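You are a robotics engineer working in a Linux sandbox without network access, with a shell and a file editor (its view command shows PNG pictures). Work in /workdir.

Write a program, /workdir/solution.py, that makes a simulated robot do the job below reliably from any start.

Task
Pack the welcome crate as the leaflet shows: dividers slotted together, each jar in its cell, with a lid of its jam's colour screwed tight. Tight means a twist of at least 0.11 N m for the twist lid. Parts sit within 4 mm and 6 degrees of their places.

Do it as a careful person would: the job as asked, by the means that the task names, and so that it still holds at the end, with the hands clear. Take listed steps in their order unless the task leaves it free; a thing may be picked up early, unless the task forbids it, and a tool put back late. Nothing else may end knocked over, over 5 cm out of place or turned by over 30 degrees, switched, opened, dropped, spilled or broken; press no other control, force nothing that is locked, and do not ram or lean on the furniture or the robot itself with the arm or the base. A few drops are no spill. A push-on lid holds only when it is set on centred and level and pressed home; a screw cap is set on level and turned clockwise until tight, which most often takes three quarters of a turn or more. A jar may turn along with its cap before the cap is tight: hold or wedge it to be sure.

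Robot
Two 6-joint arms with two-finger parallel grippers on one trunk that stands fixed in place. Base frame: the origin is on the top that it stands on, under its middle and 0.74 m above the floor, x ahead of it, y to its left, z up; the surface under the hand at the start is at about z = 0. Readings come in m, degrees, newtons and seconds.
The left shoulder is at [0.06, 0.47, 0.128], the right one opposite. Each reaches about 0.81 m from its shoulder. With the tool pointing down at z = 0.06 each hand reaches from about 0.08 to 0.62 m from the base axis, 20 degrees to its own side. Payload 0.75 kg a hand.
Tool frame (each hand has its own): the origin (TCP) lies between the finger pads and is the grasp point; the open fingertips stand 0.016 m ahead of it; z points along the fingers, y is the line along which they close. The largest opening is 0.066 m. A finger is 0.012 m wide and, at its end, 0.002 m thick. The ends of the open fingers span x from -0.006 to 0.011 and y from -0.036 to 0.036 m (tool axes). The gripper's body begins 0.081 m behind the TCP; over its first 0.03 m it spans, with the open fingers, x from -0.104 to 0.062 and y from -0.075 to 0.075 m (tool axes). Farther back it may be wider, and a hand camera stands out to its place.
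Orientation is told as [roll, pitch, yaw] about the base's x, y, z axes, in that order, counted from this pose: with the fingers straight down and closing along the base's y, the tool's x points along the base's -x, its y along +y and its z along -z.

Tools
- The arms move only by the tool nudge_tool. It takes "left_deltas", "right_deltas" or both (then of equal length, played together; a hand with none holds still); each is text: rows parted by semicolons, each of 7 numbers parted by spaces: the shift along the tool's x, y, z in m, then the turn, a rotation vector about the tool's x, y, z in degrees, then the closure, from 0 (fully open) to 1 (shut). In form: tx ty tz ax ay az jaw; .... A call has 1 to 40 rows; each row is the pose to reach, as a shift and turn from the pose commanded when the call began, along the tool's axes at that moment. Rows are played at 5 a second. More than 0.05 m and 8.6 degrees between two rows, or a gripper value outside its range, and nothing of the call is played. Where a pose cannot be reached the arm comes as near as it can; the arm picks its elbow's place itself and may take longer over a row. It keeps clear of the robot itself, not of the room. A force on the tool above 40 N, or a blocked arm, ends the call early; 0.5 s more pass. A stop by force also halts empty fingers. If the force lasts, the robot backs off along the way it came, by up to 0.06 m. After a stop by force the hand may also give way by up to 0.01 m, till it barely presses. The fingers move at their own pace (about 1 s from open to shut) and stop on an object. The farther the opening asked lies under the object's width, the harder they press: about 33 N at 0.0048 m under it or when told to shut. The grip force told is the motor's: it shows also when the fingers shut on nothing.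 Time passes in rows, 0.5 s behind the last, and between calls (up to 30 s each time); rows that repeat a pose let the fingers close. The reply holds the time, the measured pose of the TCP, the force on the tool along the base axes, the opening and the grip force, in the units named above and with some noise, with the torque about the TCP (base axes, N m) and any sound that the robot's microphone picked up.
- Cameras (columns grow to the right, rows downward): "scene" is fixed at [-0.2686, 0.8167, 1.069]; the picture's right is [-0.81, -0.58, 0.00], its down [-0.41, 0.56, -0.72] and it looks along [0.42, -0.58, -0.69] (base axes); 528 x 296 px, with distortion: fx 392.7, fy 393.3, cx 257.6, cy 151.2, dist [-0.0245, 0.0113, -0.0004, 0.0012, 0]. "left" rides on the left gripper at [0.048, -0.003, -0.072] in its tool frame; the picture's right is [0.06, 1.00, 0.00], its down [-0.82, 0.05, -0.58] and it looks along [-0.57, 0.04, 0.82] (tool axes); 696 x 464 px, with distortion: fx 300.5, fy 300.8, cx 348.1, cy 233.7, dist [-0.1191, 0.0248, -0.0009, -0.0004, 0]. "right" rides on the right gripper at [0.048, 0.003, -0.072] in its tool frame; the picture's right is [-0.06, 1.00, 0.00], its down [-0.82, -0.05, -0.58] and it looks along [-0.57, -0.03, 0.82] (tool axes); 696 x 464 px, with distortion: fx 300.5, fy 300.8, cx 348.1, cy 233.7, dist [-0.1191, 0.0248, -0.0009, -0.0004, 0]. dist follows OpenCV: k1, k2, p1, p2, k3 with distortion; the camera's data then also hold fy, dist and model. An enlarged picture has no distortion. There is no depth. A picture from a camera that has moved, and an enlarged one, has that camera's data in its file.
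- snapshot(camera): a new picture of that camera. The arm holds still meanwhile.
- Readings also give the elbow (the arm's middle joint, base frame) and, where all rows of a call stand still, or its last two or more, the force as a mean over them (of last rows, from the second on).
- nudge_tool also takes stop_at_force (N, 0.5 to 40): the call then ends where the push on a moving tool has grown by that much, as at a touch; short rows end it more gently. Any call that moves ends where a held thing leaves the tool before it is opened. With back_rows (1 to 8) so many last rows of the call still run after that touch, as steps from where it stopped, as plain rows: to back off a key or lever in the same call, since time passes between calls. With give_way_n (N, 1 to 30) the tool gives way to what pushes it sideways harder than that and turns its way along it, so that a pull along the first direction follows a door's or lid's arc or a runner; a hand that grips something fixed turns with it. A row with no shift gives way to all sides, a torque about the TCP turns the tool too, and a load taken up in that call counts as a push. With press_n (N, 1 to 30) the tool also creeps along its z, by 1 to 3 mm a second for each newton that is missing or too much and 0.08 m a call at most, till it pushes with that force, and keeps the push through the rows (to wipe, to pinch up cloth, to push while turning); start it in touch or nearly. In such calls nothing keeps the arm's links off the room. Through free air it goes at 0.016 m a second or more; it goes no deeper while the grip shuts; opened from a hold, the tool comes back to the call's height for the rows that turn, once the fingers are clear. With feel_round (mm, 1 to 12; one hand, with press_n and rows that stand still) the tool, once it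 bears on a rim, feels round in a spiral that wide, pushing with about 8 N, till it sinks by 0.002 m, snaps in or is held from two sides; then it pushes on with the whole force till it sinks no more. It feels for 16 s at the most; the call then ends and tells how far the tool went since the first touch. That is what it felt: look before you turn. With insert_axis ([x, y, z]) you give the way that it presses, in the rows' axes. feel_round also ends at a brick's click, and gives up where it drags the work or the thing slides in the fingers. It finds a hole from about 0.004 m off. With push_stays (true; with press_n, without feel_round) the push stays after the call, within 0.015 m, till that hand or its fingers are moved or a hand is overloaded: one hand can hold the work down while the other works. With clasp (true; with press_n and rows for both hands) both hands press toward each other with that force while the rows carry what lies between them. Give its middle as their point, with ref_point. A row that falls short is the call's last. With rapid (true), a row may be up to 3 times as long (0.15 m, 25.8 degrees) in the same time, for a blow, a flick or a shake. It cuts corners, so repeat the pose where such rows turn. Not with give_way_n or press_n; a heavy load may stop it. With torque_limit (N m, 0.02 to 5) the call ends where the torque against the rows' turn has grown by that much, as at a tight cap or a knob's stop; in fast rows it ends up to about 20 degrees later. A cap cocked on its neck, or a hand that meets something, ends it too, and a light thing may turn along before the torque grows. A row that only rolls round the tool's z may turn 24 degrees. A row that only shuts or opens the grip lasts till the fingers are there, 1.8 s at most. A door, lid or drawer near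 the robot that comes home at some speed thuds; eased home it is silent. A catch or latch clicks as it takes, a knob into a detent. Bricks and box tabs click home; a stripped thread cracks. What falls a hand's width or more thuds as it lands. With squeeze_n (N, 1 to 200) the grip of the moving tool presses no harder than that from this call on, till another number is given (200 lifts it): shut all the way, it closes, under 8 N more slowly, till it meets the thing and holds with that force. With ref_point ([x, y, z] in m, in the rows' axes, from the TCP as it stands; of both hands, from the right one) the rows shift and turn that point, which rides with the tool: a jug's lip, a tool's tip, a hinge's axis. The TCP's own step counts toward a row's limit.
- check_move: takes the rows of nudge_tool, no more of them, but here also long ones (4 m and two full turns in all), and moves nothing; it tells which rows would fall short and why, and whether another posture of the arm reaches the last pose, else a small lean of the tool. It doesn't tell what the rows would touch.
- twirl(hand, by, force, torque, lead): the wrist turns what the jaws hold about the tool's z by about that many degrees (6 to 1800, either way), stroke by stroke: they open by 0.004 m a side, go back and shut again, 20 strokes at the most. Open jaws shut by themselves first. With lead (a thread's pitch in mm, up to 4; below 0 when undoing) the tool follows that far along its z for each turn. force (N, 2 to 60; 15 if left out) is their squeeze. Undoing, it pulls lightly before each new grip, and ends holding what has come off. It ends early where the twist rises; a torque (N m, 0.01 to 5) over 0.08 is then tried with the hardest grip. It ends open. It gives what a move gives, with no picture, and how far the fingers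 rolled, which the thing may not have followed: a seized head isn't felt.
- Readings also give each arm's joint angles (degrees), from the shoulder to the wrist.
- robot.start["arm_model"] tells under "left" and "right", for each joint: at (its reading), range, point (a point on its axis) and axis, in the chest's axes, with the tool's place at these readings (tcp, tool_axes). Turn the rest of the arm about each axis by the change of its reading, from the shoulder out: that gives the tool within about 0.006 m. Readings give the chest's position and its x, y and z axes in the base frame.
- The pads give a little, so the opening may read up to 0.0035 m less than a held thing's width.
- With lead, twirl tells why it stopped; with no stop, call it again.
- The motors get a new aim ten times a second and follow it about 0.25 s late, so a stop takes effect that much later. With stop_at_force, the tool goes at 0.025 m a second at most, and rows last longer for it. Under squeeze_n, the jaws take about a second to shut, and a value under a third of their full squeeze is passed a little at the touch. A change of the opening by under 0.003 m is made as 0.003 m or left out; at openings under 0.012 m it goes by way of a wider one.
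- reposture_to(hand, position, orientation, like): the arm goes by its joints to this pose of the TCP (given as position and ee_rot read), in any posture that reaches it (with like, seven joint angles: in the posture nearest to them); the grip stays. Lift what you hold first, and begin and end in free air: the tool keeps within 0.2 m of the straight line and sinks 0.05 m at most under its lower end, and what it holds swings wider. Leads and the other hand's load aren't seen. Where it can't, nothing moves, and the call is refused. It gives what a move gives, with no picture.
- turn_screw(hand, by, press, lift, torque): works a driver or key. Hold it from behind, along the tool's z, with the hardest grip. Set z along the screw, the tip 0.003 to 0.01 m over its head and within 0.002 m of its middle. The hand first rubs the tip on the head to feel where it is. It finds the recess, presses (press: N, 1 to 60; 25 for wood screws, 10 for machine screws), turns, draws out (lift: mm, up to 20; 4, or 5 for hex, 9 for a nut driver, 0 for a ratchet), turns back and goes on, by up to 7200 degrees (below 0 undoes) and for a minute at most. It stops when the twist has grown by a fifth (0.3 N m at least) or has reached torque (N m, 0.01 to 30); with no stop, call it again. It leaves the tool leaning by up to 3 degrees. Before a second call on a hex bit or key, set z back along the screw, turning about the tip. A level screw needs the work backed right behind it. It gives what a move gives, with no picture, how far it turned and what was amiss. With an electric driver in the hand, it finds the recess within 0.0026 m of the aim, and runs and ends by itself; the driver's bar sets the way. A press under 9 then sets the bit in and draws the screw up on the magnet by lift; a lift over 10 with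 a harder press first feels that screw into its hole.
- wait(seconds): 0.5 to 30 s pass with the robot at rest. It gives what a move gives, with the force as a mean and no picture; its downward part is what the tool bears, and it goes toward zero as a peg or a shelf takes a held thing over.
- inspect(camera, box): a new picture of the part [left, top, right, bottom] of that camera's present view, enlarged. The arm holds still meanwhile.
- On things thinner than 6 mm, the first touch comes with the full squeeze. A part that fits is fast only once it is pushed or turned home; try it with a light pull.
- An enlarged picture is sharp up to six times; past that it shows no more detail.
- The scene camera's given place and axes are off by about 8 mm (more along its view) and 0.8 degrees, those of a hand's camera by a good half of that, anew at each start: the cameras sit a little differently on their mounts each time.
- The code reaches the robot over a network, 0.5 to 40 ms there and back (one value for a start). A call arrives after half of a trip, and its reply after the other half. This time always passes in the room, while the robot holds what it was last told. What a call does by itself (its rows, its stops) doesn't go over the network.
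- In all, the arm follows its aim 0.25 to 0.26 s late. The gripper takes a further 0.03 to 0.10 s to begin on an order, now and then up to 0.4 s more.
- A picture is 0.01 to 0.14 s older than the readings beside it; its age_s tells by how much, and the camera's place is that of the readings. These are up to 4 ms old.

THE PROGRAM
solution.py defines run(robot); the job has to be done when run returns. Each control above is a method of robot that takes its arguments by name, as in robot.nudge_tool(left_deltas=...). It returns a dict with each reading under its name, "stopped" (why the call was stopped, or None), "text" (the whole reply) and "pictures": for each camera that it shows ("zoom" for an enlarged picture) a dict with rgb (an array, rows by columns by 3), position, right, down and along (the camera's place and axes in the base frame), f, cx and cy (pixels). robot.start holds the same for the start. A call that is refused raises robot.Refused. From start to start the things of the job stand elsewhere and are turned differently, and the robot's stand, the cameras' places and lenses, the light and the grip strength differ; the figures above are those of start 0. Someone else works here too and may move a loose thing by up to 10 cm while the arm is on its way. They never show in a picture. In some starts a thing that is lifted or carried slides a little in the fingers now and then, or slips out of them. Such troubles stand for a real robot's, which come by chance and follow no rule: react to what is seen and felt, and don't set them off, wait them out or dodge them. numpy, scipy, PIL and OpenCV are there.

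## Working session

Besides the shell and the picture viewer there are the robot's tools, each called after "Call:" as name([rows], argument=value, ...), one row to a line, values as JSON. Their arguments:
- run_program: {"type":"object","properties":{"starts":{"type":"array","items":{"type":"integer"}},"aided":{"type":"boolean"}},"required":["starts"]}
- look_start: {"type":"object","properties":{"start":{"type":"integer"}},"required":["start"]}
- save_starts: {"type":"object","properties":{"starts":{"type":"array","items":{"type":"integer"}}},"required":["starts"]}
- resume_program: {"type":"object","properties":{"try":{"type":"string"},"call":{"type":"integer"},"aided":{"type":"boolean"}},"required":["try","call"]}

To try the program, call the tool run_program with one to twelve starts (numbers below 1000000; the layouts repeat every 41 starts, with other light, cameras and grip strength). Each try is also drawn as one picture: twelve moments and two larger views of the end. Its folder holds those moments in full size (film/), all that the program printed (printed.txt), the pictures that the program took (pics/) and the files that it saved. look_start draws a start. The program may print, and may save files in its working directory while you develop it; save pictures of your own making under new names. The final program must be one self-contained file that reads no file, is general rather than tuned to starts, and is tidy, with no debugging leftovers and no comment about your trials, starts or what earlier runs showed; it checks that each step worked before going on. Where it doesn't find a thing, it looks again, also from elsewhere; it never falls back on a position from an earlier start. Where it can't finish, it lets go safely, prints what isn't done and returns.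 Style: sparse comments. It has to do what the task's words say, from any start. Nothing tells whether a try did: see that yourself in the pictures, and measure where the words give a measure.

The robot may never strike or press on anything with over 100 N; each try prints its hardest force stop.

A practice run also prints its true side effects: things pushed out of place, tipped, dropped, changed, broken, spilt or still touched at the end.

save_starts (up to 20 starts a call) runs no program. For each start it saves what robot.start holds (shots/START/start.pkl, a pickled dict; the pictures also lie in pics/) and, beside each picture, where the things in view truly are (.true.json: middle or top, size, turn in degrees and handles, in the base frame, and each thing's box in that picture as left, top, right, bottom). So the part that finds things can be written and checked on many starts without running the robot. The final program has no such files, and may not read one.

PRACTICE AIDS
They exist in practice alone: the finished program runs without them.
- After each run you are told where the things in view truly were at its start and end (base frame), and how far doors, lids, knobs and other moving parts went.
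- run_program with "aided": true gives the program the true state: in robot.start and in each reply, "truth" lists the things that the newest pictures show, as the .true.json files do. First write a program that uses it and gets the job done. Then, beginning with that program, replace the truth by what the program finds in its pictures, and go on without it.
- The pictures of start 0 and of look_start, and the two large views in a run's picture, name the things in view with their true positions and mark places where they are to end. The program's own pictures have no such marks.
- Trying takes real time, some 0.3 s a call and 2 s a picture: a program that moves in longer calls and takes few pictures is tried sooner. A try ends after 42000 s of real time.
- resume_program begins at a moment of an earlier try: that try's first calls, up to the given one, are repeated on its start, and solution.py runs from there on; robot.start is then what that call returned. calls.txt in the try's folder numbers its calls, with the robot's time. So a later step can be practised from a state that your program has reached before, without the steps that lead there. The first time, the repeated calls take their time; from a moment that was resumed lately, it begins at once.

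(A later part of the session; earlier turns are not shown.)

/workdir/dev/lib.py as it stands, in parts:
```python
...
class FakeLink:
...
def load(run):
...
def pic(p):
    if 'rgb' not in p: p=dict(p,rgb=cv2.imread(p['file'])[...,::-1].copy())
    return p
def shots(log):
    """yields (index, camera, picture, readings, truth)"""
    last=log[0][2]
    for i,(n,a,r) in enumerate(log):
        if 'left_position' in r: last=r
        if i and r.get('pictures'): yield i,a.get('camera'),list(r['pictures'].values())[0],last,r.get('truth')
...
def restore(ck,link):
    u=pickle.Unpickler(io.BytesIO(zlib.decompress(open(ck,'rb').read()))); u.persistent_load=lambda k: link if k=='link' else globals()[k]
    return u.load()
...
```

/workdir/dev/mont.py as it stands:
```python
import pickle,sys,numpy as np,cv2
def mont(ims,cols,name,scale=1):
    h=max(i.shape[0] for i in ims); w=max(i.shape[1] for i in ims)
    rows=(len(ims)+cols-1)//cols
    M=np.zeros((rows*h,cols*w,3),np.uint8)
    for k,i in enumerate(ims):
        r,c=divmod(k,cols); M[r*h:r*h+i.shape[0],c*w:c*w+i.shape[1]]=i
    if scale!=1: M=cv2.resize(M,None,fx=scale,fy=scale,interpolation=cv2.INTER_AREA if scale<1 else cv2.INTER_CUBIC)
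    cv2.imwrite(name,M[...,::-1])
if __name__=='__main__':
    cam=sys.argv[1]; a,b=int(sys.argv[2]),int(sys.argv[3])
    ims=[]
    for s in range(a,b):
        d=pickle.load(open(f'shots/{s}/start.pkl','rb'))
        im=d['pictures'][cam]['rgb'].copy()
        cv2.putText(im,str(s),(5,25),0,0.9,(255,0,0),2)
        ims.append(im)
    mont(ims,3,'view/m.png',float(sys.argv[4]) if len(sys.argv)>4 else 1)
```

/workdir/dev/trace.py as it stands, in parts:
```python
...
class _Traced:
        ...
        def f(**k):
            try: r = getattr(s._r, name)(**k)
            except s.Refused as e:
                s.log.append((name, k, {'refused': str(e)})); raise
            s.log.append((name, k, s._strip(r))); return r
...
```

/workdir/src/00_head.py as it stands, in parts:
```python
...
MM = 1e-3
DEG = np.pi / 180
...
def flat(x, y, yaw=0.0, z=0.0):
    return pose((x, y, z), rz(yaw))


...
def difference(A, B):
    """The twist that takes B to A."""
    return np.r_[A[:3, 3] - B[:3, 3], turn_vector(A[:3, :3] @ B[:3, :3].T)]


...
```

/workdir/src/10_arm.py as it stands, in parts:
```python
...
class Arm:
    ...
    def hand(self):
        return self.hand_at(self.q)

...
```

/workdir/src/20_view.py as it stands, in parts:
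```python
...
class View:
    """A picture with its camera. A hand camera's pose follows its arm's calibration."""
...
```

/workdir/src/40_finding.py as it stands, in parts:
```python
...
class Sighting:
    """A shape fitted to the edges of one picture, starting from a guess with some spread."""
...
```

Call:
run_program(starts=[32,24,36,10,37,9,29,38,20,16,12,5], aided=true)

```text
start 32: the program ran to its end; ended at 1135 s after 830 calls; force stops 0; side effects: none; picture: runs/021_start32/film.png
truly, at the start (base frame, m): welcome crate middle [0.257, 0.237, 0.023], turned -85.0 degrees; long divider middle [0.526, -0.208, 0.027], turned -57.0 degrees; short divider middle [0.492, -0.23, 0.027], turned -57.0 degrees; short divider middle [0.459, -0.252, 0.027], turned -57.0 degrees; small damson jam jar middle [0.09, 0.202, 0.033], turned 8.0 degrees; small damson jam jar middle [0.333, 0.401, 0.033], turned 28.0 degrees; small gooseberry jam jar middle [0.201, 0.447, 0.033], turned -17.0 degrees; small gooseberry jam jar middle [0.432, 0.082, 0.033], turned -152.0 degrees; small marmalade jar middle [0.434, 0.462, 0.033], turned 128.0 degrees; small marmalade jar middle [0.422, 0.248, 0.033], turned -13.0 degrees; twist lid middle [0.203, -0.261, 0.006], turned 36.0 degrees; twist lid middle [0.128, -0.039, 0.006], turned 145.0 degrees; twist lid middle [0.268, 0.059, 0.006], turned -54.0 degrees; twist lid middle [0.034, -0.174, 0.006], turned 74.0 degrees; twist lid middle [0.284, -0.142, 0.006], turned -40.0 degrees; twist lid middle [0.392, -0.028, 0.006], turned 91.0 degrees
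truly, at the end (base frame, m): welcome crate middle [0.253, 0.034, 0.023], turned -40.0 degrees; long divider middle [0.253, 0.034, 0.025], turned 140.0 degrees; short divider middle [0.229, 0.054, 0.025], turned -129.0 degrees; short divider middle [0.277, 0.014, 0.025], turned 50.0 degrees; small damson jam jar middle [0.224, 0.099, 0.039], turned 12.0 degrees; small damson jam jar middle [0.188, 0.048, 0.039], turned -44.0 degrees; small gooseberry jam jar middle [0.271, 0.058, 0.039], turned -109.0 degrees; small gooseberry jam jar middle [0.234, 0.01, 0.039], turned 170.0 degrees; small marmalade jar middle [0.321, 0.016, 0.039], turned 62.0 degrees; small marmalade jar middle [0.282, -0.03, 0.039], turned -81.0 degrees; twist lid middle [0.188, 0.048, 0.069], turned -76.0 degrees; twist lid middle [0.224, 0.099, 0.069], turned -82.0 degrees; twist lid middle [0.271, 0.058, 0.069], turned 150.0 degrees; twist lid middle [0.234, 0.01, 0.069], turned -76.0 degrees; twist lid middle [0.321, 0.016, 0.069], turned -163.0 degrees; twist lid middle [0.282, -0.03, 0.069], turned -123.0 degrees
damson jar: it slipped out of the fingers
The crate is packed.

start 24: the program ran to its end; ended at 1147 s after 858 calls; force stops 0; side effects: none; picture: runs/021_start24/film.png
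truly, at the start (base frame, m): welcome crate middle [0.167, 0.181, 0.023], turned -178.0 degrees; long divider middle [0.562, -0.119, 0.027], turned -82.0 degrees; short divider middle [0.522, -0.125, 0.027], turned -82.0 degrees; short divider middle [0.483, -0.13, 0.027], turned -82.0 degrees; small damson jam jar middle [0.319, 0.616, 0.033], turned -85.0 degrees; small damson jam jar middle [0.361, 0.519, 0.033], turned -152.0 degrees; small gooseberry jam jar middle [0.398, 0.385, 0.033], turned 85.0 degrees; small gooseberry jam jar middle [0.207, 0.574, 0.033], turned -133.0 degrees; small marmalade jar middle [0.459, 0.522, 0.033], turned 163.0 degrees; small marmalade jar middle [0.399, 0.264, 0.033], turned -25.0 degrees; twist lid middle [0.152, -0.267, 0.006], turned -160.0 degrees; twist lid middle [0.457, 0.033, 0.006], turned 135.0 degrees; twist lid middle [0.225, 0.055, 0.006], turned -176.0 degrees; twist lid middle [0.449, -0.236, 0.006], turned -107.0 degrees; twist lid middle [0.342, 0.164, 0.006], turned 126.0 degrees; twist lid middle [0.246, -0.168, 0.006], turned 17.0 degrees
truly, at the end (base frame, m): welcome crate middle [0.254, -0.013, 0.023], turned -163.0 degrees; long divider middle [0.255, -0.013, 0.025], turned 16.0 degrees; short divider middle [0.284, -0.005, 0.025], turned -73.0 degrees; short divider middle [0.225, -0.022, 0.025], turned -74.0 degrees; small damson jam jar middle [0.302, 0.035, 0.039], turned 167.0 degrees; small damson jam jar middle [0.323, -0.024, 0.039], turned 114.0 degrees; small gooseberry jam jar middle [0.246, 0.016, 0.039], turned 13.0 degrees; small gooseberry jam jar middle [0.263, -0.043, 0.039], turned 110.0 degrees; small marmalade jar middle [0.203, -0.059, 0.039], turned 62.0 degrees; small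 marmalade jar middle [0.185, 0.0, 0.039], turned -79.0 degrees; twist lid middle [0.323, -0.024, 0.069], turned 61.0 degrees; twist lid middle [0.302, 0.035, 0.069], turned -15.0 degrees; twist lid middle [0.246, 0.016, 0.069], turned 53.0 degrees; twist lid middle [0.263, -0.043, 0.069], turned 161.0 degrees; twist lid middle [0.185, 0.0, 0.069], turned -28.0 degrees; twist lid middle [0.203, -0.059, 0.069], turned -98.0 degrees
divider 1: the crate is no longer where it was
The crate is packed.

start 36: the program ran to its end; ended at 1304 s after 886 calls; force stops 0; side effects: none; picture: runs/021_start36/film.png
truly, at the start (base frame, m): welcome crate middle [0.342, 0.019, 0.023], turned 4.0 degrees; long divider middle [0.486, -0.267, 0.027], turned -109.0 degrees; short divider middle [0.448, -0.254, 0.027], turned -109.0 degrees; short divider middle [0.41, -0.241, 0.027], turned -109.0 degrees; small damson jam jar middle [0.215, -0.108, 0.033], turned -6.0 degrees; small damson jam jar middle [0.332, 0.417, 0.033], turned 173.0 degrees; small gooseberry jam jar middle [0.135, 0.335, 0.033], turned 124.0 degrees; small gooseberry jam jar middle [0.305, 0.217, 0.033], turned -140.0 degrees; small marmalade jar middle [0.4, 0.27, 0.033], turned 103.0 degrees; small marmalade jar middle [0.2, 0.223, 0.033], turned 179.0 degrees; twist lid middle [0.33, -0.119, 0.006], turned 14.0 degrees; twist lid middle [0.271, -0.328, 0.006], turned -8.0 degrees; twist lid middle [0.254, -0.209, 0.006], turned 49.0 degrees; twist lid middle [0.108, -0.207, 0.006], turned -114.0 degrees; twist lid middle [0.155, 0.101, 0.006], turned 165.0 degrees; twist lid middle [0.688, -0.099, 0.006], turned -11.0 degrees
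truly, at the end (base frame, m): welcome crate middle [0.294, 0.007, 0.023], turned 3.0 degrees; long divider middle [0.294, 0.007, 0.025], turned -177.0 degrees; short divider middle [0.263, 0.005, 0.025], turned -87.0 degrees; short divider middle [0.325, 0.008, 0.025], turned -87.0 degrees; small damson jam jar middle [0.235, -0.027, 0.039], turned -8.0 degrees; small damson jam jar middle [0.23, 0.033, 0.039], turned 97.0 degrees; small gooseberry jam jar middle [0.296, -0.025, 0.039], turned 99.0 degrees; small gooseberry jam jar middle [0.292, 0.035, 0.039], turned -170.0 degrees; small marmalade jar middle [0.353, 0.04, 0.039], turned 47.0 degrees; small marmalade jar middle [0.358, -0.021, 0.039], turned 46.0 degrees; twist lid middle [0.23, 0.033, 0.069], turned -127.0 degrees; twist lid middle [0.235, -0.027, 0.069], turned -91.0 degrees; twist lid middle [0.292, 0.035, 0.069], turned -76.0 degrees; twist lid middle [0.296, -0.025, 0.069], turned 97.0 degrees; twist lid middle [0.353, 0.04, 0.069], turned 42.0 degrees; divider stand middle [0.446, -0.253, 0.01], turned -109.0 degrees
divider 1: not found: gooseberry jar
damson lid: the damson lid is no longer where it was
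marmalade lid: no hand can get at the marmalade lid
marmalade lid: no hand can get at the marmalade lid
marmalade lid: no hand can get at the marmalade lid
marmalade lid: no hand can get at the marmalade lid
marmalade lid: no hand can get at the marmalade lid
marmalade lid: no hand can get at the marmalade lid
marmalade lid: no hand can get at the marmalade lid
Not done: marmalade lid

start 10: the program ran to its end; ended at 1162 s after 867 calls; force stops 1, the hardest at 40 N; side effects: none; picture: runs/021_start10/film.png
truly, at the start (base frame, m): welcome crate middle [0.137, 0.2, 0.023], turned 125.0 degrees; long divider middle [0.442, -0.149, 0.027], turned -97.0 degrees; short divider middle [0.402, -0.145, 0.027], turned -97.0 degrees; short divider middle [0.362, -0.14, 0.027], turned -97.0 degrees; small damson jam jar middle [0.256, 0.532, 0.033], turned 101.0 degrees; small damson jam jar middle [0.164, 0.582, 0.033], turned -77.0 degrees; small gooseberry jam jar middle [0.452, 0.433, 0.033], turned -34.0 degrees; small gooseberry jam jar middle [0.403, 0.292, 0.033], turned 92.0 degrees; small marmalade jar middle [0.32, 0.338, 0.033], turned -123.0 degrees; small marmalade jar middle [0.504, 0.268, 0.033], turned -179.0 degrees; twist lid middle [0.242, -0.026, 0.006], turned 63.0 degrees; twist lid middle [0.125, 0.03, 0.006], turned 14.0 degrees; twist lid middle [0.157, -0.068, 0.006], turned -175.0 degrees; twist lid middle [0.38, 0.077, 0.006], turned -42.0 degrees; twist lid middle [0.369, 0.208, 0.006], turned -48.0 degrees; twist lid middle [0.484, 0.057, 0.006], turned -119.0 degrees
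truly, at the end (base frame, m): welcome crate middle [0.195, 0.117, 0.023], turned 124.0 degrees; long divider middle [0.194, 0.117, 0.025], turned 124.0 degrees; short divider middle [0.177, 0.143, 0.025], turned -146.0 degrees; short divider middle [0.212, 0.092, 0.025], turned 34.0 degrees; small damson jam jar middle [0.184, 0.187, 0.039], turned 7.0 degrees; small damson jam jar middle [0.134, 0.153, 0.039], turned 155.0 degrees; small gooseberry jam jar middle [0.219, 0.136, 0.039], turned -101.0 degrees; small gooseberry jam jar middle [0.169, 0.099, 0.039], turned 22.0 degrees; small marmalade jar middle [0.203, 0.05, 0.039], turned -175.0 degrees; small marmalade jar middle [0.254, 0.084, 0.039], turned 119.0 degrees; twist lid middle [0.184, 0.187, 0.069], turned 101.0 degrees; twist lid middle [0.134, 0.153, 0.069], turned 154.0 degrees; twist lid middle [0.169, 0.099, 0.069], turned 59.0 degrees; twist lid middle [0.219, 0.136, 0.069], turned -170.0 degrees; twist lid middle [0.203, 0.05, 0.069], turned 158.0 degrees; twist lid middle [0.254, 0.084, 0.069], turned 88.0 degrees
marmalade lid: the marmalade lid is no longer where it was
The crate is packed.

start 37: the program ran to its end; ended at 1057 s after 824 calls; force stops 0; side effects: none; picture: runs/021_start37/film.png
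truly, at the start (base frame, m): welcome crate middle [0.437, -0.065, 0.023], turned -5.0 degrees; long divider middle [0.451, -0.36, 0.027], turned -58.0 degrees; short divider middle [0.417, -0.381, 0.027], turned -58.0 degrees; short divider middle [0.383, -0.402, 0.027], turned -58.0 degrees; small damson jam jar middle [0.259, -0.101, 0.033], turned -70.0 degrees; small damson jam jar middle [0.233, 0.062, 0.033], turned -71.0 degrees; small gooseberry jam jar middle [0.43, 0.16, 0.033], turned -114.0 degrees; small gooseberry jam jar middle [0.56, 0.255, 0.033], turned 99.0 degrees; small marmalade jar middle [0.335, 0.128, 0.033], turned -172.0 degrees; small marmalade jar middle [0.169, 0.375, 0.033], turned -121.0 degrees; twist lid middle [0.428, -0.192, 0.006], turned -44.0 degrees; twist lid middle [0.293, -0.471, 0.006], turned -43.0 degrees; twist lid middle [0.122, -0.329, 0.006], turned 69.0 degrees; twist lid middle [0.302, -0.217, 0.006], turned -140.0 degrees; twist lid middle [0.256, -0.304, 0.006], turned 78.0 degrees; twist lid middle [0.115, -0.015, 0.006], turned -72.0 degrees
truly, at the end (base frame, m): welcome crate middle [0.258, -0.057, 0.023], turned -6.0 degrees; long divider middle [0.258, -0.057, 0.025], turned -6.0 degrees; short divider middle [0.227, -0.054, 0.025], turned 83.0 degrees; short divider middle [0.289, -0.061, 0.025], turned 84.0 degrees; small damson jam jar middle [0.192, -0.082, 0.039], turned -70.0 degrees; small damson jam jar middle [0.198, -0.021, 0.039], turned -88.0 degrees; small gooseberry jam jar middle [0.254, -0.09, 0.039], turned 22.0 degrees; small gooseberry jam jar middle [0.261, -0.028, 0.039], turned 37.0 degrees; small marmalade jar middle [0.322, -0.034, 0.039], turned 173.0 degrees; small marmalade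 jar middle [0.317, -0.095, 0.039], turned -11.0 degrees; twist lid middle [0.192, -0.082, 0.069], turned -142.0 degrees; twist lid middle [0.198, -0.021, 0.069], turned -99.0 degrees; twist lid middle [0.261, -0.028, 0.069], turned -56.0 degrees; twist lid middle [0.254, -0.09, 0.069], turned 90.0 degrees; twist lid middle [0.322, -0.034, 0.069], turned -33.0 degrees; twist lid middle [0.317, -0.095, 0.069], turned -150.0 degrees
The crate is packed.

start 9: the program ran to its end; ended at 472 s after 314 calls; force stops 0; side effects: jam long is still touched; picture: runs/021_start9/film.png
truly, at the start (base frame, m): welcome crate middle [0.328, 0.058, 0.023], turned -172.0 degrees; long divider middle [0.517, -0.236, 0.027], turned -118.0 degrees; short divider middle [0.481, -0.218, 0.027], turned -118.0 degrees; short divider middle [0.446, -0.199, 0.027], turned -118.0 degrees; small damson jam jar middle [0.222, 0.438, 0.033], turned 95.0 degrees; small damson jam jar middle [0.27, 0.252, 0.033], turned -52.0 degrees; small gooseberry jam jar middle [0.18, 0.299, 0.033], turned -119.0 degrees; small gooseberry jam jar middle [0.115, 0.103, 0.033], turned -143.0 degrees; small marmalade jar middle [0.206, 0.534, 0.033], turned -117.0 degrees; small marmalade jar middle [0.3, 0.346, 0.033], turned -150.0 degrees; twist lid middle [0.34, -0.108, 0.006], turned 159.0 degrees; twist lid middle [0.092, 0.006, 0.006], turned 155.0 degrees; twist lid middle [0.123, -0.147, 0.006], turned 50.0 degrees; twist lid middle [0.174, -0.013, 0.006], turned -174.0 degrees; twist lid middle [0.22, -0.431, 0.006], turned -68.0 degrees; twist lid middle [0.221, -0.295, 0.006], turned 52.0 degrees
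truly, at the end (base frame, m): welcome crate middle [0.309, 0.0, 0.023], turned -175.0 degrees; long divider middle [0.332, -0.419, 0.242], turned -170.0 degrees; short divider middle [0.481, -0.218, 0.027], turned -118.0 degrees; short divider middle [0.446, -0.199, 0.027], turned -118.0 degrees; small damson jam jar middle [0.222, 0.438, 0.033], turned 95.0 degrees; small damson jam jar middle [0.27, 0.252, 0.033], turned -52.0 degrees; small gooseberry jam jar middle [0.18, 0.299, 0.033], turned -119.0 degrees; small gooseberry jam jar middle [0.115, 0.103, 0.033], turned -143.0 degrees; small marmalade jar middle [0.206, 0.534, 0.033], turned -117.0 degrees; small marmalade jar middle [0.3, 0.346, 0.033], turned -150.0 degrees; twist lid middle [0.34, -0.108, 0.006], turned 159.0 degrees; twist lid middle [0.092, 0.006, 0.006], turned 155.0 degrees; twist lid middle [0.123, -0.147, 0.006], turned 50.0 degrees; twist lid middle [0.174, -0.013, 0.006], turned -174.0 degrees; twist lid middle [0.22, -0.431, 0.006], turned -68.0 degrees; twist lid middle [0.221, -0.295, 0.006], turned 52.0 degrees
divider 1: the divider did not go home
divider 1: the divider did not go home
divider 1: the divider did not go home
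divider 1: the divider did not go home
divider 1: the divider did not go home
divider 1: the divider did not go home
divider 1: the divider did not go home
something is in the way on the table
Not done: divider 1, divider 2, divider 3, damson jar, damson jar, gooseberry jar, gooseberry jar, marmalade jar, marmalade jar, damson lid, damson lid, gooseberry lid, gooseberry lid, marmalade lid, marmalade lid

start 29: the program ran to its end; ended at 854 s after 659 calls; force stops 0; side effects: none; picture: runs/021_start29/film.png
truly, at the start (base frame, m): welcome crate middle [0.314, 0.141, 0.023], turned 171.0 degrees; long divider middle [0.451, -0.102, 0.027], turned -75.0 degrees; short divider middle [0.413, -0.113, 0.027], turned -75.0 degrees; short divider middle [0.374, -0.124, 0.027], turned -75.0 degrees; small damson jam jar middle [0.447, 0.509, 0.033], turned 134.0 degrees; small damson jam jar middle [0.405, 0.279, 0.033], turned 152.0 degrees; small gooseberry jam jar middle [0.286, 0.376, 0.033], turned 158.0 degrees; small gooseberry jam jar middle [0.429, 0.372, 0.033], turned -166.0 degrees; small marmalade jar middle [0.133, 0.596, 0.033], turned 53.0 degrees; small marmalade jar middle [0.261, 0.585, 0.033], turned 35.0 degrees; twist lid middle [0.077, -0.186, 0.006], turned -91.0 degrees; twist lid middle [0.463, 0.082, 0.006], turned 94.0 degrees; twist lid middle [0.563, -0.13, 0.006], turned 150.0 degrees; twist lid middle [0.176, -0.101, 0.006], turned 141.0 degrees; twist lid middle [0.263, -0.076, 0.006], turned 7.0 degrees; twist lid middle [0.373, -0.317, 0.006], turned 56.0 degrees
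truly, at the end (base frame, m): welcome crate middle [0.264, 0.041, 0.023], turned 170.0 degrees; long divider middle [0.264, 0.04, 0.025], turned 170.0 degrees; short divider middle [0.233, 0.046, 0.025], turned -100.0 degrees; small damson jam jar middle [0.298, 0.179, 0.033], turned 77.0 degrees; small damson jam jar middle [0.405, 0.279, 0.033], turned 152.0 degrees; small gooseberry jam jar middle [0.286, 0.376, 0.033], turned 158.0 degrees; small gooseberry jam jar middle [0.429, 0.372, 0.033], turned -166.0 degrees; small marmalade jar middle [0.133, 0.596, 0.033], turned 53.0 degrees; small marmalade jar middle [0.261, 0.585, 0.033], turned 35.0 degrees; twist lid middle [0.077, -0.186, 0.006], turned -91.0 degrees; twist lid middle [0.463, 0.082, 0.006], turned 94.0 degrees; twist lid middle [0.563, -0.13, 0.006], turned 150.0 degrees; twist lid middle [0.263, -0.076, 0.006], turned 7.0 degrees; twist lid middle [0.373, -0.317, 0.006], turned 56.0 degrees; welcome crate leaflet middle [0.639, 0.204, 0.133], turned -84.0 degrees; divider stand middle [0.413, -0.113, 0.01], turned -75.0 degrees
divider 1: not found: marmalade jar
damson jar: the jar did not go home
damson jar: the jar did not go home
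damson jar: the jar did not go home
damson jar: the jar did not go home
damson jar: the jar did not go home
damson jar: the jar did not go home
damson jar: the jar did not go home
Not done: damson jar, damson jar, gooseberry jar, gooseberry jar, marmalade jar, marmalade jar, damson lid, damson lid, gooseberry lid, gooseberry lid, marmalade lid, marmalade lid

start 38: the program ran to its end; ended at 108 s after 46 calls; force stops 0; side effects: none; picture: runs/021_start38/film.png
truly, at the start (base frame, m): welcome crate middle [0.235, 0.154, 0.023], turned 28.0 degrees; long divider middle [0.398, -0.025, 0.027], turned -89.0 degrees; short divider middle [0.358, -0.026, 0.027], turned -89.0 degrees; short divider middle [0.318, -0.026, 0.027], turned -89.0 degrees; small damson jam jar middle [0.512, 0.4, 0.033], turned 75.0 degrees; small damson jam jar middle [0.273, 0.456, 0.033], turned 48.0 degrees; small gooseberry jam jar middle [0.367, 0.401, 0.033], turned 45.0 degrees; small gooseberry jam jar middle [0.137, 0.334, 0.033], turned -171.0 degrees; small marmalade jar middle [0.458, 0.189, 0.033], turned 24.0 degrees; small marmalade jar middle [0.266, 0.338, 0.033], turned 151.0 degrees; twist lid middle [0.073, 0.092, 0.006], turned 11.0 degrees; twist lid middle [0.546, -0.087, 0.006], turned 56.0 degrees; twist lid middle [0.453, -0.172, 0.006], turned -169.0 degrees; twist lid middle [0.274, -0.224, 0.006], turned -93.0 degrees; twist lid middle [0.286, -0.369, 0.006], turned -50.0 degrees; twist lid middle [0.089, -0.226, 0.006], turned -8.0 degrees
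truly, at the end (base frame, m): welcome crate middle [0.235, 0.154, 0.023], turned 28.0 degrees; long divider middle [0.398, -0.025, 0.027], turned -89.0 degrees; short divider middle [0.358, -0.026, 0.027], turned -89.0 degrees; short divider middle [0.318, -0.026, 0.027], turned -89.0 degrees; small damson jam jar middle [0.512, 0.4, 0.033], turned 75.0 degrees; small damson jam jar middle [0.273, 0.456, 0.033], turned 48.0 degrees; small gooseberry jam jar middle [0.367, 0.401, 0.033], turned 45.0 degrees; small gooseberry jam jar middle [0.137, 0.334, 0.033], turned -171.0 degrees; small marmalade jar middle [0.458, 0.189, 0.033], turned 24.0 degrees; small marmalade jar middle [0.266, 0.338, 0.033], turned 151.0 degrees; twist lid middle [0.073, 0.092, 0.006], turned 11.0 degrees; twist lid middle [0.546, -0.087, 0.006], turned 56.0 degrees; twist lid middle [0.453, -0.172, 0.006], turned -169.0 degrees; twist lid middle [0.274, -0.224, 0.006], turned -93.0 degrees; twist lid middle [0.286, -0.369, 0.006], turned -50.0 degrees; twist lid middle [0.089, -0.226, 0.006], turned -8.0 degrees
divider 1: no hand can bring the divider to the crate
divider 1: no hand can bring the divider to the crate
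divider 1: no hand can bring the divider to the crate
divider 1: no hand can bring the divider to the crate
divider 1: no hand can bring the divider to the crate
divider 1: no hand can bring the divider to the crate
divider 1: no hand can bring the divider to the crate
Not done: divider 1, divider 2, divider 3, damson jar, damson jar, gooseberry jar, gooseberry jar, marmalade jar, marmalade jar, damson lid, damson lid, gooseberry lid, gooseberry lid, marmalade lid, marmalade lid

start 20: the program ran to its end; ended at 1184 s after 888 calls; force stops 3, the hardest at 40 N; side effects: none; picture: runs/021_start20/film.png
truly, at the start (base frame, m): welcome crate middle [0.417, 0.074, 0.023], turned 54.0 degrees; long divider middle [0.574, -0.241, 0.027], turned -109.0 degrees; short divider middle [0.536, -0.228, 0.027], turned -109.0 degrees; short divider middle [0.498, -0.215, 0.027], turned -109.0 degrees; small damson jam jar middle [0.443, 0.249, 0.033], turned -90.0 degrees; small damson jam jar middle [0.184, 0.145, 0.033], turned 93.0 degrees; small gooseberry jam jar middle [0.175, 0.359, 0.033], turned 67.0 degrees; small gooseberry jam jar middle [0.396, 0.459, 0.033], turned 126.0 degrees; small marmalade jar middle [0.341, 0.248, 0.033], turned -20.0 degrees; small marmalade jar middle [0.255, 0.265, 0.033], turned -113.0 degrees; twist lid middle [0.498, -0.406, 0.006], turned 155.0 degrees; twist lid middle [0.449, -0.103, 0.006], turned -97.0 degrees; twist lid middle [0.289, -0.357, 0.006], turned 142.0 degrees; twist lid middle [0.321, -0.195, 0.006], turned -164.0 degrees; twist lid middle [0.165, -0.042, 0.006], turned 89.0 degrees; twist lid middle [0.25, -0.072, 0.006], turned -153.0 degrees
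truly, at the end (base frame, m): welcome crate middle [0.296, -0.015, 0.023], turned 68.0 degrees; long divider middle [0.295, -0.015, 0.025], turned -112.0 degrees; short divider middle [0.284, -0.044, 0.025], turned 158.0 degrees; short divider middle [0.307, 0.014, 0.025], turned 159.0 degrees; small damson jam jar middle [0.243, -0.06, 0.039], turned -140.0 degrees; small damson jam jar middle [0.299, -0.085, 0.039], turned 41.0 degrees; small gooseberry jam jar middle [0.322, -0.026, 0.039], turned 65.0 degrees; small gooseberry jam jar middle [0.265, -0.003, 0.039], turned 25.0 degrees; small marmalade jar middle [0.29, 0.055, 0.039], turned -76.0 degrees; small marmalade jar middle [0.347, 0.033, 0.039], turned -154.0 degrees; twist lid middle [0.243, -0.06, 0.069], turned 94.0 degrees; twist lid middle [0.299, -0.085, 0.069], turned 130.0 degrees; twist lid middle [0.322, -0.026, 0.069], turned 27.0 degrees; twist lid middle [0.265, -0.003, 0.069], turned 69.0 degrees; twist lid middle [0.29, 0.055, 0.069], turned -75.0 degrees; twist lid middle [0.347, 0.033, 0.069], turned 94.0 degrees
The crate is packed.

start 16: the program ran to its end; ended at 1189 s after 899 calls; force stops 0; side effects: none; picture: runs/021_start16/film.png
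truly, at the start (base frame, m): welcome crate middle [0.326, 0.004, 0.023], turned -96.0 degrees; long divider middle [0.453, -0.253, 0.027], turned -82.0 degrees; short divider middle [0.413, -0.259, 0.027], turned -82.0 degrees; short divider middle [0.374, -0.264, 0.027], turned -82.0 degrees; small damson jam jar middle [0.116, 0.118, 0.033], turned 160.0 degrees; small damson jam jar middle [0.435, 0.444, 0.033], turned -37.0 degrees; small gooseberry jam jar middle [0.49, 0.349, 0.033], turned 138.0 degrees; small gooseberry jam jar middle [0.284, 0.229, 0.033], turned -66.0 degrees; small marmalade jar middle [0.123, 0.244, 0.033], turned -131.0 degrees; small marmalade jar middle [0.212, 0.355, 0.033], turned 9.0 degrees; twist lid middle [0.266, -0.177, 0.006], turned 28.0 degrees; twist lid middle [0.505, 0.065, 0.006], turned -29.0 degrees; twist lid middle [0.038, -0.148, 0.006], turned -23.0 degrees; twist lid middle [0.138, -0.044, 0.006], turned -23.0 degrees; twist lid middle [0.096, -0.284, 0.006], turned -87.0 degrees; twist lid middle [0.437, 0.211, 0.006], turned 104.0 degrees
truly, at the end (base frame, m): welcome crate middle [0.322, 0.002, 0.023], turned -96.0 degrees; long divider middle [0.322, 0.002, 0.025], turned -96.0 degrees; short divider middle [0.319, -0.029, 0.025], turned 176.0 degrees; short divider middle [0.325, 0.033, 0.025], turned -3.0 degrees; small damson jam jar middle [0.348, -0.063, 0.039], turned 120.0 degrees; small damson jam jar middle [0.284, -0.056, 0.039], turned 96.0 degrees; small gooseberry jam jar middle [0.293, 0.003, 0.039], turned 67.0 degrees; small gooseberry jam jar middle [0.353, -0.002, 0.039], turned -102.0 degrees; small marmalade jar middle [0.296, 0.066, 0.039], turned -142.0 degrees; small marmalade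 jar middle [0.36, 0.061, 0.039], turned -10.0 degrees; twist lid middle [0.284, -0.056, 0.069], turned -81.0 degrees; twist lid middle [0.348, -0.063, 0.069], turned 159.0 degrees; twist lid middle [0.353, -0.002, 0.069], turned -159.0 degrees; twist lid middle [0.293, 0.003, 0.069], turned -167.0 degrees; twist lid middle [0.36, 0.061, 0.069], turned 163.0 degrees; twist lid middle [0.296, 0.066, 0.069], turned -60.0 degrees
marmalade jar: it slipped out of the fingers
The crate is packed.

start 12: the program ran to its end; ended at 1102 s after 851 calls; force stops 0; side effects: none; picture: runs/021_start12/film.png
truly, at the start (base frame, m): welcome crate middle [0.451, -0.166, 0.023], turned -91.0 degrees; long divider middle [0.594, -0.38, 0.027], turned -63.0 degrees; short divider middle [0.558, -0.399, 0.027], turned -63.0 degrees; short divider middle [0.523, -0.417, 0.027], turned -63.0 degrees; small damson jam jar middle [0.336, -0.016, 0.033], turned -65.0 degrees; small damson jam jar middle [0.253, -0.047, 0.033], turned 72.0 degrees; small gooseberry jam jar middle [0.181, 0.343, 0.033], turned 72.0 degrees; small gooseberry jam jar middle [0.132, 0.133, 0.033], turned 100.0 degrees; small marmalade jar middle [0.281, -0.137, 0.033], turned 70.0 degrees; small marmalade jar middle [0.195, 0.043, 0.033], turned 175.0 degrees; twist lid middle [0.096, -0.277, 0.006], turned 19.0 degrees; twist lid middle [0.216, -0.283, 0.006], turned 163.0 degrees; twist lid middle [0.162, -0.373, 0.006], turned 97.0 degrees; twist lid middle [0.309, -0.381, 0.006], turned 67.0 degrees; twist lid middle [0.305, -0.243, 0.006], turned -39.0 degrees; twist lid middle [0.166, -0.577, 0.006], turned 62.0 degrees
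truly, at the end (base frame, m): welcome crate middle [0.449, -0.169, 0.023], turned -91.0 degrees; long divider middle [0.448, -0.169, 0.025], turned 89.0 degrees; short divider middle [0.449, -0.138, 0.025], turned -2.0 degrees; short divider middle [0.448, -0.2, 0.025], turned -2.0 degrees; small damson jam jar middle [0.482, -0.11, 0.039], turned -103.0 degrees; small damson jam jar middle [0.418, -0.107, 0.039], turned 4.0 degrees; small gooseberry jam jar middle [0.419, -0.169, 0.039], turned 28.0 degrees; small gooseberry jam jar middle [0.482, -0.169, 0.039], turned 17.0 degrees; small marmalade jar middle [0.416, -0.232, 0.039], turned 18.0 degrees; small marmalade jar middle [0.479, -0.233, 0.039], turned 108.0 degrees; twist lid middle [0.482, -0.11, 0.069], turned -152.0 degrees; twist lid middle [0.418, -0.107, 0.069], turned 13.0 degrees; twist lid middle [0.419, -0.169, 0.069], turned -27.0 degrees; twist lid middle [0.482, -0.169, 0.069], turned -47.0 degrees; twist lid middle [0.479, -0.233, 0.069], turned 172.0 degrees; twist lid middle [0.416, -0.232, 0.069], turned 6.0 degrees
damson jar: the damson jar is no longer where it was
The crate is packed.

start 5: the program ran to its end; ended at 1192 s after 945 calls; force stops 3, the hardest at 40 N; side effects: none; picture: runs/021_start5/film.png
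truly, at the start (base frame, m): welcome crate middle [0.383, 0.032, 0.023], turned 169.0 degrees; long divider middle [0.49, -0.339, 0.027], turned -97.0 degrees; short divider middle [0.45, -0.334, 0.027], turned -97.0 degrees; short divider middle [0.411, -0.329, 0.027], turned -97.0 degrees; small damson jam jar middle [0.442, 0.168, 0.033], turned 149.0 degrees; small damson jam jar middle [0.287, 0.418, 0.033], turned 43.0 degrees; small gooseberry jam jar middle [0.214, 0.075, 0.033], turned 65.0 degrees; small gooseberry jam jar middle [0.229, 0.175, 0.033], turned 40.0 degrees; small marmalade jar middle [0.323, 0.291, 0.033], turned 60.0 degrees; small marmalade jar middle [0.058, 0.244, 0.033], turned -30.0 degrees; twist lid middle [0.237, -0.437, 0.006], turned -140.0 degrees; twist lid middle [0.263, -0.107, 0.006], turned -47.0 degrees; twist lid middle [0.112, -0.064, 0.006], turned -36.0 degrees; twist lid middle [0.461, -0.19, 0.006], turned -81.0 degrees; twist lid middle [0.28, -0.206, 0.006], turned 74.0 degrees; twist lid middle [0.317, -0.316, 0.006], turned -23.0 degrees
truly, at the end (base frame, m): welcome crate middle [0.279, 0.01, 0.023], turned 154.0 degrees; long divider middle [0.28, 0.01, 0.025], turned 154.0 degrees; short divider middle [0.252, 0.024, 0.025], turned -117.0 degrees; short divider middle [0.307, -0.004, 0.025], turned -115.0 degrees; small damson jam jar middle [0.211, 0.01, 0.039], turned 93.0 degrees; small damson jam jar middle [0.24, 0.065, 0.039], turned -49.0 degrees; small gooseberry jam jar middle [0.266, -0.015, 0.039], turned 40.0 degrees; small gooseberry jam jar middle [0.295, 0.039, 0.039], turned -15.0 degrees; small marmalade jar middle [0.321, -0.048, 0.039], turned 131.0 degrees; small marmalade jar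 middle [0.349, 0.01, 0.039], turned -25.0 degrees; twist lid middle [0.211, 0.01, 0.069], turned 149.0 degrees; twist lid middle [0.24, 0.065, 0.069], turned 178.0 degrees; twist lid middle [0.295, 0.039, 0.069], turned -157.0 degrees; twist lid middle [0.266, -0.015, 0.069], turned -172.0 degrees; twist lid middle [0.349, 0.01, 0.069], turned -55.0 degrees; twist lid middle [0.321, -0.048, 0.069], turned -149.0 degrees
divider 1: the divider did not go home
damson jar: the jar has been moved
The crate is packed.
```

```bash
cd /workdir; sed -n 1,40p runs/021_start9/notes.txt | cut -c1-170
```

```text
[44] ===== divider 1 t 73.7
[48] search right [ 0.31 -0.72  0.25] 417.83343933492824
[51] search right [ 0.48 -0.71  0.25] 146.00544711430555
[56] search left [0.23 0.64 0.25] 143.70164657122325
[61] search right [ 0.37 -0.65  0.25] 57.14766223305844
[64] search right [ 0.52 -0.59  0.25] 29.683996501215734
[67] search right [ 0.23 -0.64  0.25] 26.22051240130418
[70] search right [ 0.31 -0.72  0.25] 11.365860668457113
[75] search left [0.31 0.72 0.25] 11.125204257772484
[81] search right [ 0.54 -0.47  0.25] 9.085689862140615
[84] search right [ 0.52 -0.59  0.25] 3.949541016907839
[87] search right [ 0.31 -0.72  0.25] 1.9671390027457545
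[90] search right [ 0.54 -0.47  0.25] 1.875771790276826
[93] search right [ 0.3  -0.47  0.25] 794.1111111111111
[98] search left [0.3  0.47 0.25] 732.8888888888889
[101] search left [0.15 0.12 0.25] 421.75799122695526
[101] stage [0.32 0.06 0.  ] -172.3472793694796 [37.59] ('right', array([0.31, 0.01]), np.float64(-172.3472793694796), 0)
[106] measure crate 1.00 0.46 [2.35 0.51 0.44] -0.11194491452548415 doubt [0.44 0.19 0.07]
[110] measure crate 0.98 0.35 [ 1.51 -0.13 -0.38] -0.30149726007495653 doubt [0.65 0.2  0.06]
[111]   lower [ 0.43 -0.86 -1.63] Fz 6.0
[112]   lower [-0.15 -1.4  -1.81] Fz 5.1
[113]   lower [ 0.16 -1.14 -1.12] Fz 4.8
[119] grab crate right 0 [-0.36  1.22  0.3 ] width 7.5
[126] measure crate 1.00 0.88 [-0.89  2.31 -0.12] 0.5496991802638297 doubt [0.08 0.06 0.05]
[130] measure rack 0.89 0.70 [ 1.19 -1.74  1.67] -0.041292795398844 doubt [0.13 0.13 0.05]
[134] measure rack 0.97 0.50 [1.96 0.42 1.78] -0.055746555089639424 doubt [0.19 0.44 0.05]
[135]   lower [-0.7   0.52 -1.41] Fz -0.6
[136]   lower [-0.4   0.17 -3.12] Fz 3.3
[137]   lower [-0.09 -0.19 -3.14] Fz 5.6
[143] grab divider right 0 [-0.14 -0.52 -0.57] width 5.3
[146] in hand divider 0.93 0.46 [-0.3   0.5   0.47] [0.59 1.15 0.23] doubt [1.32 0.04 0.61 0.13 0.52 0.06] w 5.3 TRUE [-2.8 -0.8  0.2] tilt 1
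[149] in hand divider 0.34 0.48 [0.71 0.19 0.02] [ 0.91 -2.47  0.57] doubt [1.48 0.13 0.62 0.2  0.6  0.07] w 5.3 TRUE [-4.   1.   2.4] tilt 0
[149] measure crate 1.00 0.29 [ 0.02 -0.47 -0.21] -0.03969180777679656 doubt [7.93 1.01 0.11]
[152] measure crate 1.00 0.63 [-0.05 -0.08 -0.05] -0.02694492430599229 doubt [0.08 0.08 0.05]
[161]   lower [-1.17 -0.92 -1.6 ] Fz 5.4
[162]   lower [-1.58 -0.08 -0.38] Fz -0.2
[163]   lower [-1.98  0.07 -4.38] Fz -3.3
[164]   lower [-1.61  0.35 -3.93] Fz -2.8
[165]   lower [-0.74 -0.46 -3.11] Fz 4.9
[166]   lower [-0.59 -0.28 -1.51] Fz 4.6
```

```bash
cd /workdir && grep -E "done div" runs/021_start29/notes.txt; awk '/===== damson jar/{f=1} f' runs/021_start29/notes.txt | head -24 | cut -c1-170; grep -h stage runs/021_start{29,38,36}/notes.txt | cut -c1-150 | uniq
```

```text
[239] done divider 1 TRUE der(-1,-0,25 y0)
[283] done divider 2 TRUE der(0,0,25 y0) der(30,0,25 y0)
[336] done divider 3 TRUE der(-0,1,25 y0) der(31,1,25 y0) der(-31,0,25 y1)
[336] ===== damson jar t 571.6
[341] measure jar 1.00 1.00 [-1.25  0.54  0.95] -4.762096332296653e-17 doubt [0.28 0.25 3.92]
[345] measure jar 1.00 1.00 [-1.12  0.54  1.09] -7.677394692904025e-18 doubt [0.28 0.25 3.96]
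[346]   lower [-1.3   0.29  0.51] Fz 6.9
[347]   lower [-0.58  0.48  0.42] Fz 6.5
[348]   lower [-0.07  0.24  0.7 ] Fz 6.2
[350] grab jar left 0 [ 0.07 -0.24 -0.7 ] width 41.2
[354] in hand jar 1.00 0.96 [-0.19 -0.05  2.4 ] [ 0.04 -0.2   0.  ] doubt [1.69 0.82 0.84 0.69 1.48 0.99] w 41.2 TRUE [-6.5 -2.2  0.2] tilt 0
[357] in hand jar 1.00 0.96 [-0.31 -0.04  2.46] [ 0.02 -0.28  0.  ] doubt [1.69 0.82 0.83 0.69 1.48 0.99] w 41.2 TRUE [-2.7  7.   5.7] tilt 1
[357] measure crate 0.98 0.52 [-0.12 -0.94 -1.46] 0.3075419960158555 doubt [0.15 0.06 0.05]
[359]   lower [-0.01 -0.41  1.94] Fz 4.8
[360]   lower [-0.03 -0.34  2.02] Fz 5.0
[361]   lower [-0.2  -0.55  2.4 ] Fz 4.8
[362]   lower [-0.42 -0.13  1.99] Fz 3.9
[363]   lower [-0.28 -0.07  5.06] Fz 17.5
[364]   lower [-0.18 -0.17  5.16] Fz 3.6
[368]   lower [-0.55 -0.34  2.14] Fz 4.9
[369]   lower [ 0.31 -0.79  1.64] Fz 4.9
[370]   lower [-0.14 -0.19  2.12] Fz 4.0
[371]   lower [-0.47 -0.16  1.99] Fz 5.3
[372]   lower [ 0.43 -0.74  5.35] Fz 15.1
[373]   lower [ 0.78 -0.72  5.3 ] Fz 11.7
[377]   lower [ 0.37 -0.49  2.58] Fz 4.2
[378]   lower [ 0.25 -0.6   2.57] Fz 5.2
[165] stage [0.31 0.14 0.  ] -8.931879905865154 [42.94] ('left', array([0.26, 0.04]), np.float64(-8.931879905865154), 0)
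[44] stage [0.24 0.15 0.  ] -152.6099661500921 [45.] None
[196] stage [0.34 0.02 0.  ] 3.6707211007369343 [1035.18] ('right', array([0.29, 0.01]), np.float64(3.6707211007369343), 0)
```

```bash
cd /workdir && sed -n 41,64p runs/021_start9/notes.txt | cut -c1-170; cat > dev/k1.py <<'EOF'
from lib import *
def note(*a): pass
for run in sys.argv[1:]:
    log=load(run); cks=sorted(glob.glob(f'/workdir/runs/{run}/ck*.ck'),key=lambda f:int(f.split('ck')[-2][:-1]))
    for ck in (cks[0],cks[-1]):
        w=restore(ck,FakeLink(log[0][2]))
        for a in w.arms:
            c=a.calibration; E=[s.error for t in w.world.things+w.world.former for s in t.sightings if s.arm is a]
            print(run[4:],ck.split('/')[-1],a.name[0],np.round(c[:8]/DEG,1),np.round(c[8:14]*1e3,1),np.round(c[14:]/DEG,1),'n',len(E),'err',np.round(np.percentile(E,[50,90,100]),1),'fing',[round(s.error,1) for s in w.world.fingers if s.arm is a])
EOF
python dev/k1.py 021_start9 021_start29 021_start12
```

```text
[167]   lower [-0.35  0.2  -2.51] Fz 8.1
[168]   lower [0.01 0.51 5.48] Fz 16.0
[169]   lower [0.08 0.53 4.97] Fz 16.5
[170] TROUBLE divider 1 the divider did not go home
[170] ===== divider 1 t 296.9
[173] in hand divider 0.34 0.47 [ 0.05  0.88 -0.23] [ 0.06 -1.01  0.81] doubt [1.52 0.2  0.64 0.31 0.65 0.08] w 5.0 TRUE [-3.3  1.5  5.2] tilt 1
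[173] measure crate 1.00 0.29 [ 0.09 -1.08 -0.32] 0.06961927755068623 doubt [7.94 1.   0.11]
[176] measure crate 1.00 0.63 [ 1.11 -0.1  -0.06] 0.12368802818414264 doubt [0.08 0.07 0.05]
[185]   lower [-1.31 -0.42 -1.23] Fz 5.6
[186]   lower [ 0.66 -0.29 -0.71] Fz -0.5
[187]   lower [-1.02 -0.82 -2.38] Fz -2.4
[188]   lower [-0.76 -0.02 -2.03] Fz -2.5
[189]   lower [-1.11 -0.56 -3.34] Fz 4.1
[190]   lower [-0.74 -0.86 -2.49] Fz 5.1
[191]   lower [-0.68 -1.2  -3.1 ] Fz 3.7
[192]   lower [-0.83 -0.28  4.99] Fz 17.7
[193]   lower [-0.64  0.23  4.99] Fz 14.7
[194] TROUBLE divider 1 the divider did not go home
[194] ===== divider 1 t 325.6
[197] in hand divider 0.29 0.48 [-0.63  0.67 -0.43] [ 0.09 -1.48  0.8 ] doubt [1.55 0.18 0.64 0.29 0.66 0.08] w 5.0 TRUE [-3.7  1.1  4.6] tilt 0
[197] measure crate 1.00 0.30 [-0.24  1.59 -0.31] 0.21256403920608086 doubt [7.94 0.98 0.1 ]
[200] measure crate 0.99 0.63 [ 2.85  2.39 -0.37] 0.3231053759795715 doubt [0.08 0.08 0.05]
[204]   lower [-0.31  0.96 -2.31] Fz 5.6
[205]   lower [-0.42  1.55 -0.9 ] Fz 1.3
start9 ck44.ck l [ 0.2 -0.1 -0.3  0.7  2.1  3.3 -0.2  0. ] [ 0.1  0.5  0.3 -0.2  2.2 -4.3] [-0.3 -0.2 -0.3] n 18 err [2.5 4.5 7.1] fing [np.float64(2.0)]
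start9 ck44.ck r [ 1.5  0.1  0.2 -2.7 -0.1 -0.3  0.6  0.5] [-0.1 -0.5  0.1  1.8  3.4 -2. ] [-0.1 -0.2 -0. ] n 20 err [3.  5.  7.3] fing [np.float64(1.9)]
start9 ck283.ck l [-0.1 -0.3 -0.1  0.7  1.8  3.1 -0.3  0.3] [ 0.1  0.6  0.4 -0.1  2.3 -4.3] [-0.3 -0.3 -0.3] n 25 err [2.3 5.4 8.2] fing [np.float64(1.6)]
start9 ck283.ck r [ 1.   0.6 -0.5 -2.5  0.5 -0.8  0.4  0. ] [-0.1 -0.6 -0.3  2.3  4.  -2.1] [-0.1 -0.2  0. ] n 38 err [ 3.6  8.7 16.1] fing [np.float64(2.4)]
start29 ck45.ck l [-1.4  0.3  0.1  3.6  1.5 -1.2  0.   0.1] [-0.   0.2  0.2  2.8  2.2  0.6] [-0.2  0.2 -0.4] n 18 err [1.7 2.7 6.3] fing [np.float64(1.0)]
start29 ck45.ck r [ 1.3  0.1 -0.  -3.2  1.2 -1.1 -0.   0.3] [ 0.  -0.2  0.1 -3.5 -2.3 -0. ] [ 0.1 -0.2  0.1] n 16 err [2.1 5.5 5.8] fing [np.float64(1.3)]
start29 ck631.ck l [-1.3  0.2  0.4  3.5  1.5 -1.3 -0.3 -0.9] [-0.  -1.2  0.6  2.2  2.6  0.3] [-0.   0.2 -0.3] n 43 err [2.4 4.  8.6] fing [np.float64(3.1)]
start29 ck631.ck r [ 1.4  0.2 -0.1 -3.1  1.5 -1.1  0.2  0.2] [ 0.   1.2 -0.5 -3.7 -2.3  0.2] [ 0.1 -0.2  0.1] n 40 err [1.8 3.7 8.3] fing [np.float64(1.6)]
start12 ck44.ck l [-1.3  0.2 -0.3  3.3 -0.6 -2.1 -0.3 -0.1] [-0.1 -0.4  0.1  6.6  3.3 -3.3] [-0.1  0.1 -0.1] n 14 err [1.4 1.9 2.7] fing [np.float64(1.0)]
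start12 ck44.ck r [-0.8  0.1 -0.3  1.9  0.9  1.1  0.2 -0.1] [ 0.1  0.4  0.2  9.4 -5.  -1.4] [0.3 0.4 0.4] n 31 err [2.3 5.2 6.4] fing [np.float64(1.8)]
start12 ck792.ck l [-1.4  0.2 -0.2  3.3 -0.7 -2.3 -0.2 -0.4] [-0.1 -0.4  0.1  6.6  3.3 -3.3] [-0.2  0.1 -0.1] n 16 err [1.3 2.  2.7] fing [np.float64(1.1)]
start12 ck792.ck r [-1.   0.  -0.2  2.1  0.8  0.9  0.1 -0.1] [ 0.1  0.4  0.2  8.9 -4.6 -1.4] [0.3 0.5 0.5] n 98 err [1.7 3.4 8.2] fing [np.float64(2.1)]
```

```bash
cd /workdir && cat > dev/k2.py <<'EOF'
from lib import *
def note(*a): pass
run,ck,a,b=sys.argv[1],sys.argv[2],int(sys.argv[3]),int(sys.argv[4])
log=load(run); L=FakeLink(log[0][2]); w=restore(f'/workdir/runs/{run}/ck{ck}.ck',L); ims=[]
for i,c,p,last,tr in shots(log):
    if not a<=i<=b: continue
    L.last=last; arm=w.arms[c=='right']; v=View(pic(p),arm); o=f'{i} hand {v.hand[:3,3]*1e3} q {v.q/DEG}'
    for t in tr or []:
        if 'crate' in t['name'] and 'leaf' not in t['name']:
            G=flat(*t['centre'][:2],t['yaw']*DEG); s=Sighting(v,w.contents,G,np.array([10*MM]*3+[1*DEG]*3),10*MM); d=difference(s.pose,G)
            o+=f' crate {s.agrees:.2f} {s.seen:.2f} {d[:3]*1e3} {d[3:]/DEG} dz {s.doubt[2]*1e3:.1f}'
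    print(o); ims.append(v.rgb)
mont(ims[:6],3,'/workdir/view/m.png',.7)
EOF
python dev/k2.py 021_start29 336 336 400 | cut -c1-220; python dev/k2.py 021_start9 44 125 200 | cut -c1-220;  python dev/k2.py 021_start9 44 146 197 >/dev/null
```

```text
336 hand [254.09  15.95 197.01] q [ 66.76  37.94  38.41   3.12 102.51 -12.77] crate 1.00 0.85 [-8.4  -1.03  0.78] [ 0.41 -0.04  0.33] dz 0.1
341 hand [439.76 510.69 154.21] q [ 7.61  5.62 96.72 -3.56 75.67 -7.42] crate 0.00 0.00 [0. 0. 0.] [0. 0. 0.] dz 10.0
345 hand [441.01 510.46 108.78] q [  7.54   8.48 101.94  -3.53  67.81  -7.33] crate 0.00 0.00 [0. 0. 0.] [0. 0. 0.] dz 10.0
354 hand [440.77 510.66  98.43] q [  7.58   9.04 103.28  -3.54  65.69  -7.47] crate 0.00 0.00 [0. 0. 0.] [0. 0. 0.] dz 10.0
357 hand [200.9   74.78 155.97] q [-68.92  12.21  87.46  -3.64  77.99  -0.27] crate 0.72 0.70 [-1.17 -3.97 -1.42] [-3.85  1.14 -0.12] dz 0.3
126 hand [314.82 -15.6  201.65] q [ 59.33  37.07  38.9    2.49 103.46 -36.41] crate 0.99 0.88 [-5.1   0.93  0.45] [ 0.14 -0.08  0.15] dz 0.2
130 hand [ 513.09 -233.85  113.47] q [ 26.16  32.66  63.55   2.52  83.34 -34.85] crate 1.00 0.08 [-0.03  0.2   0.26] [ 0.01 -0.1   0.08] dz 6.3
134 hand [ 513.44 -230.96   69.12] q [ 26.43  34.86  68.35   2.51  76.41 -34.68] crate 0.00 0.00 [0. 0. 0.] [0. 0. 0.] dz 10.0
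146 hand [ 513.28 -232.91   90.08] q [ 26.18  33.28  67.     2.69  78.85 -34.46] crate 1.00 0.06 [-0.04  0.34  0.49] [-0.01  0.   -0.  ] dz 5.8
149 hand [314.6    7.45 109.29] q [60.55 40.36 50.76  2.46 88.15 55.21] crate 0.95 0.35 [-5.88  0.47  0.24] [-0.    0.06  0.24] dz 0.2
152 hand [314.88 -17.77 198.81] q [ 59.12  36.33  40.77   2.72 102.49 -36.02] crate 0.93 0.75 [-5.05  1.16  0.18] [ 0.25 -0.54  0.17] dz 0.2
173 hand [315.4    8.09 111.  ] q [60.57 40.88 49.48  2.28 89.15 55.27] crate 0.96 0.34 [-5.06  0.31  0.29] [0.03 0.02 0.18] dz 0.1
176 hand [314.48 -17.11 195.54] q [ 59.28  36.18  41.68   2.49 101.71 -36.23] crate 0.93 0.74 [-4.23  0.31  0.16] [ 0.06 -0.46  0.03] dz 0.2
197 hand [315.09   8.48 109.5 ] q [60.62 40.96 49.64  2.28 88.93 55.11] crate 0.95 0.34 [-5.56  0.6   0.31] [ 0.01 -0.06 -0.01] dz 0.2
200 hand [313.22 -18.41 199.38] q [ 59.36  35.75  41.69   2.41 102.05 -35.95] crate 0.92 0.76 [-4.2   0.76  0.5 ] [ 0.22 -0.6  -0.2 ] dz 0.2
```

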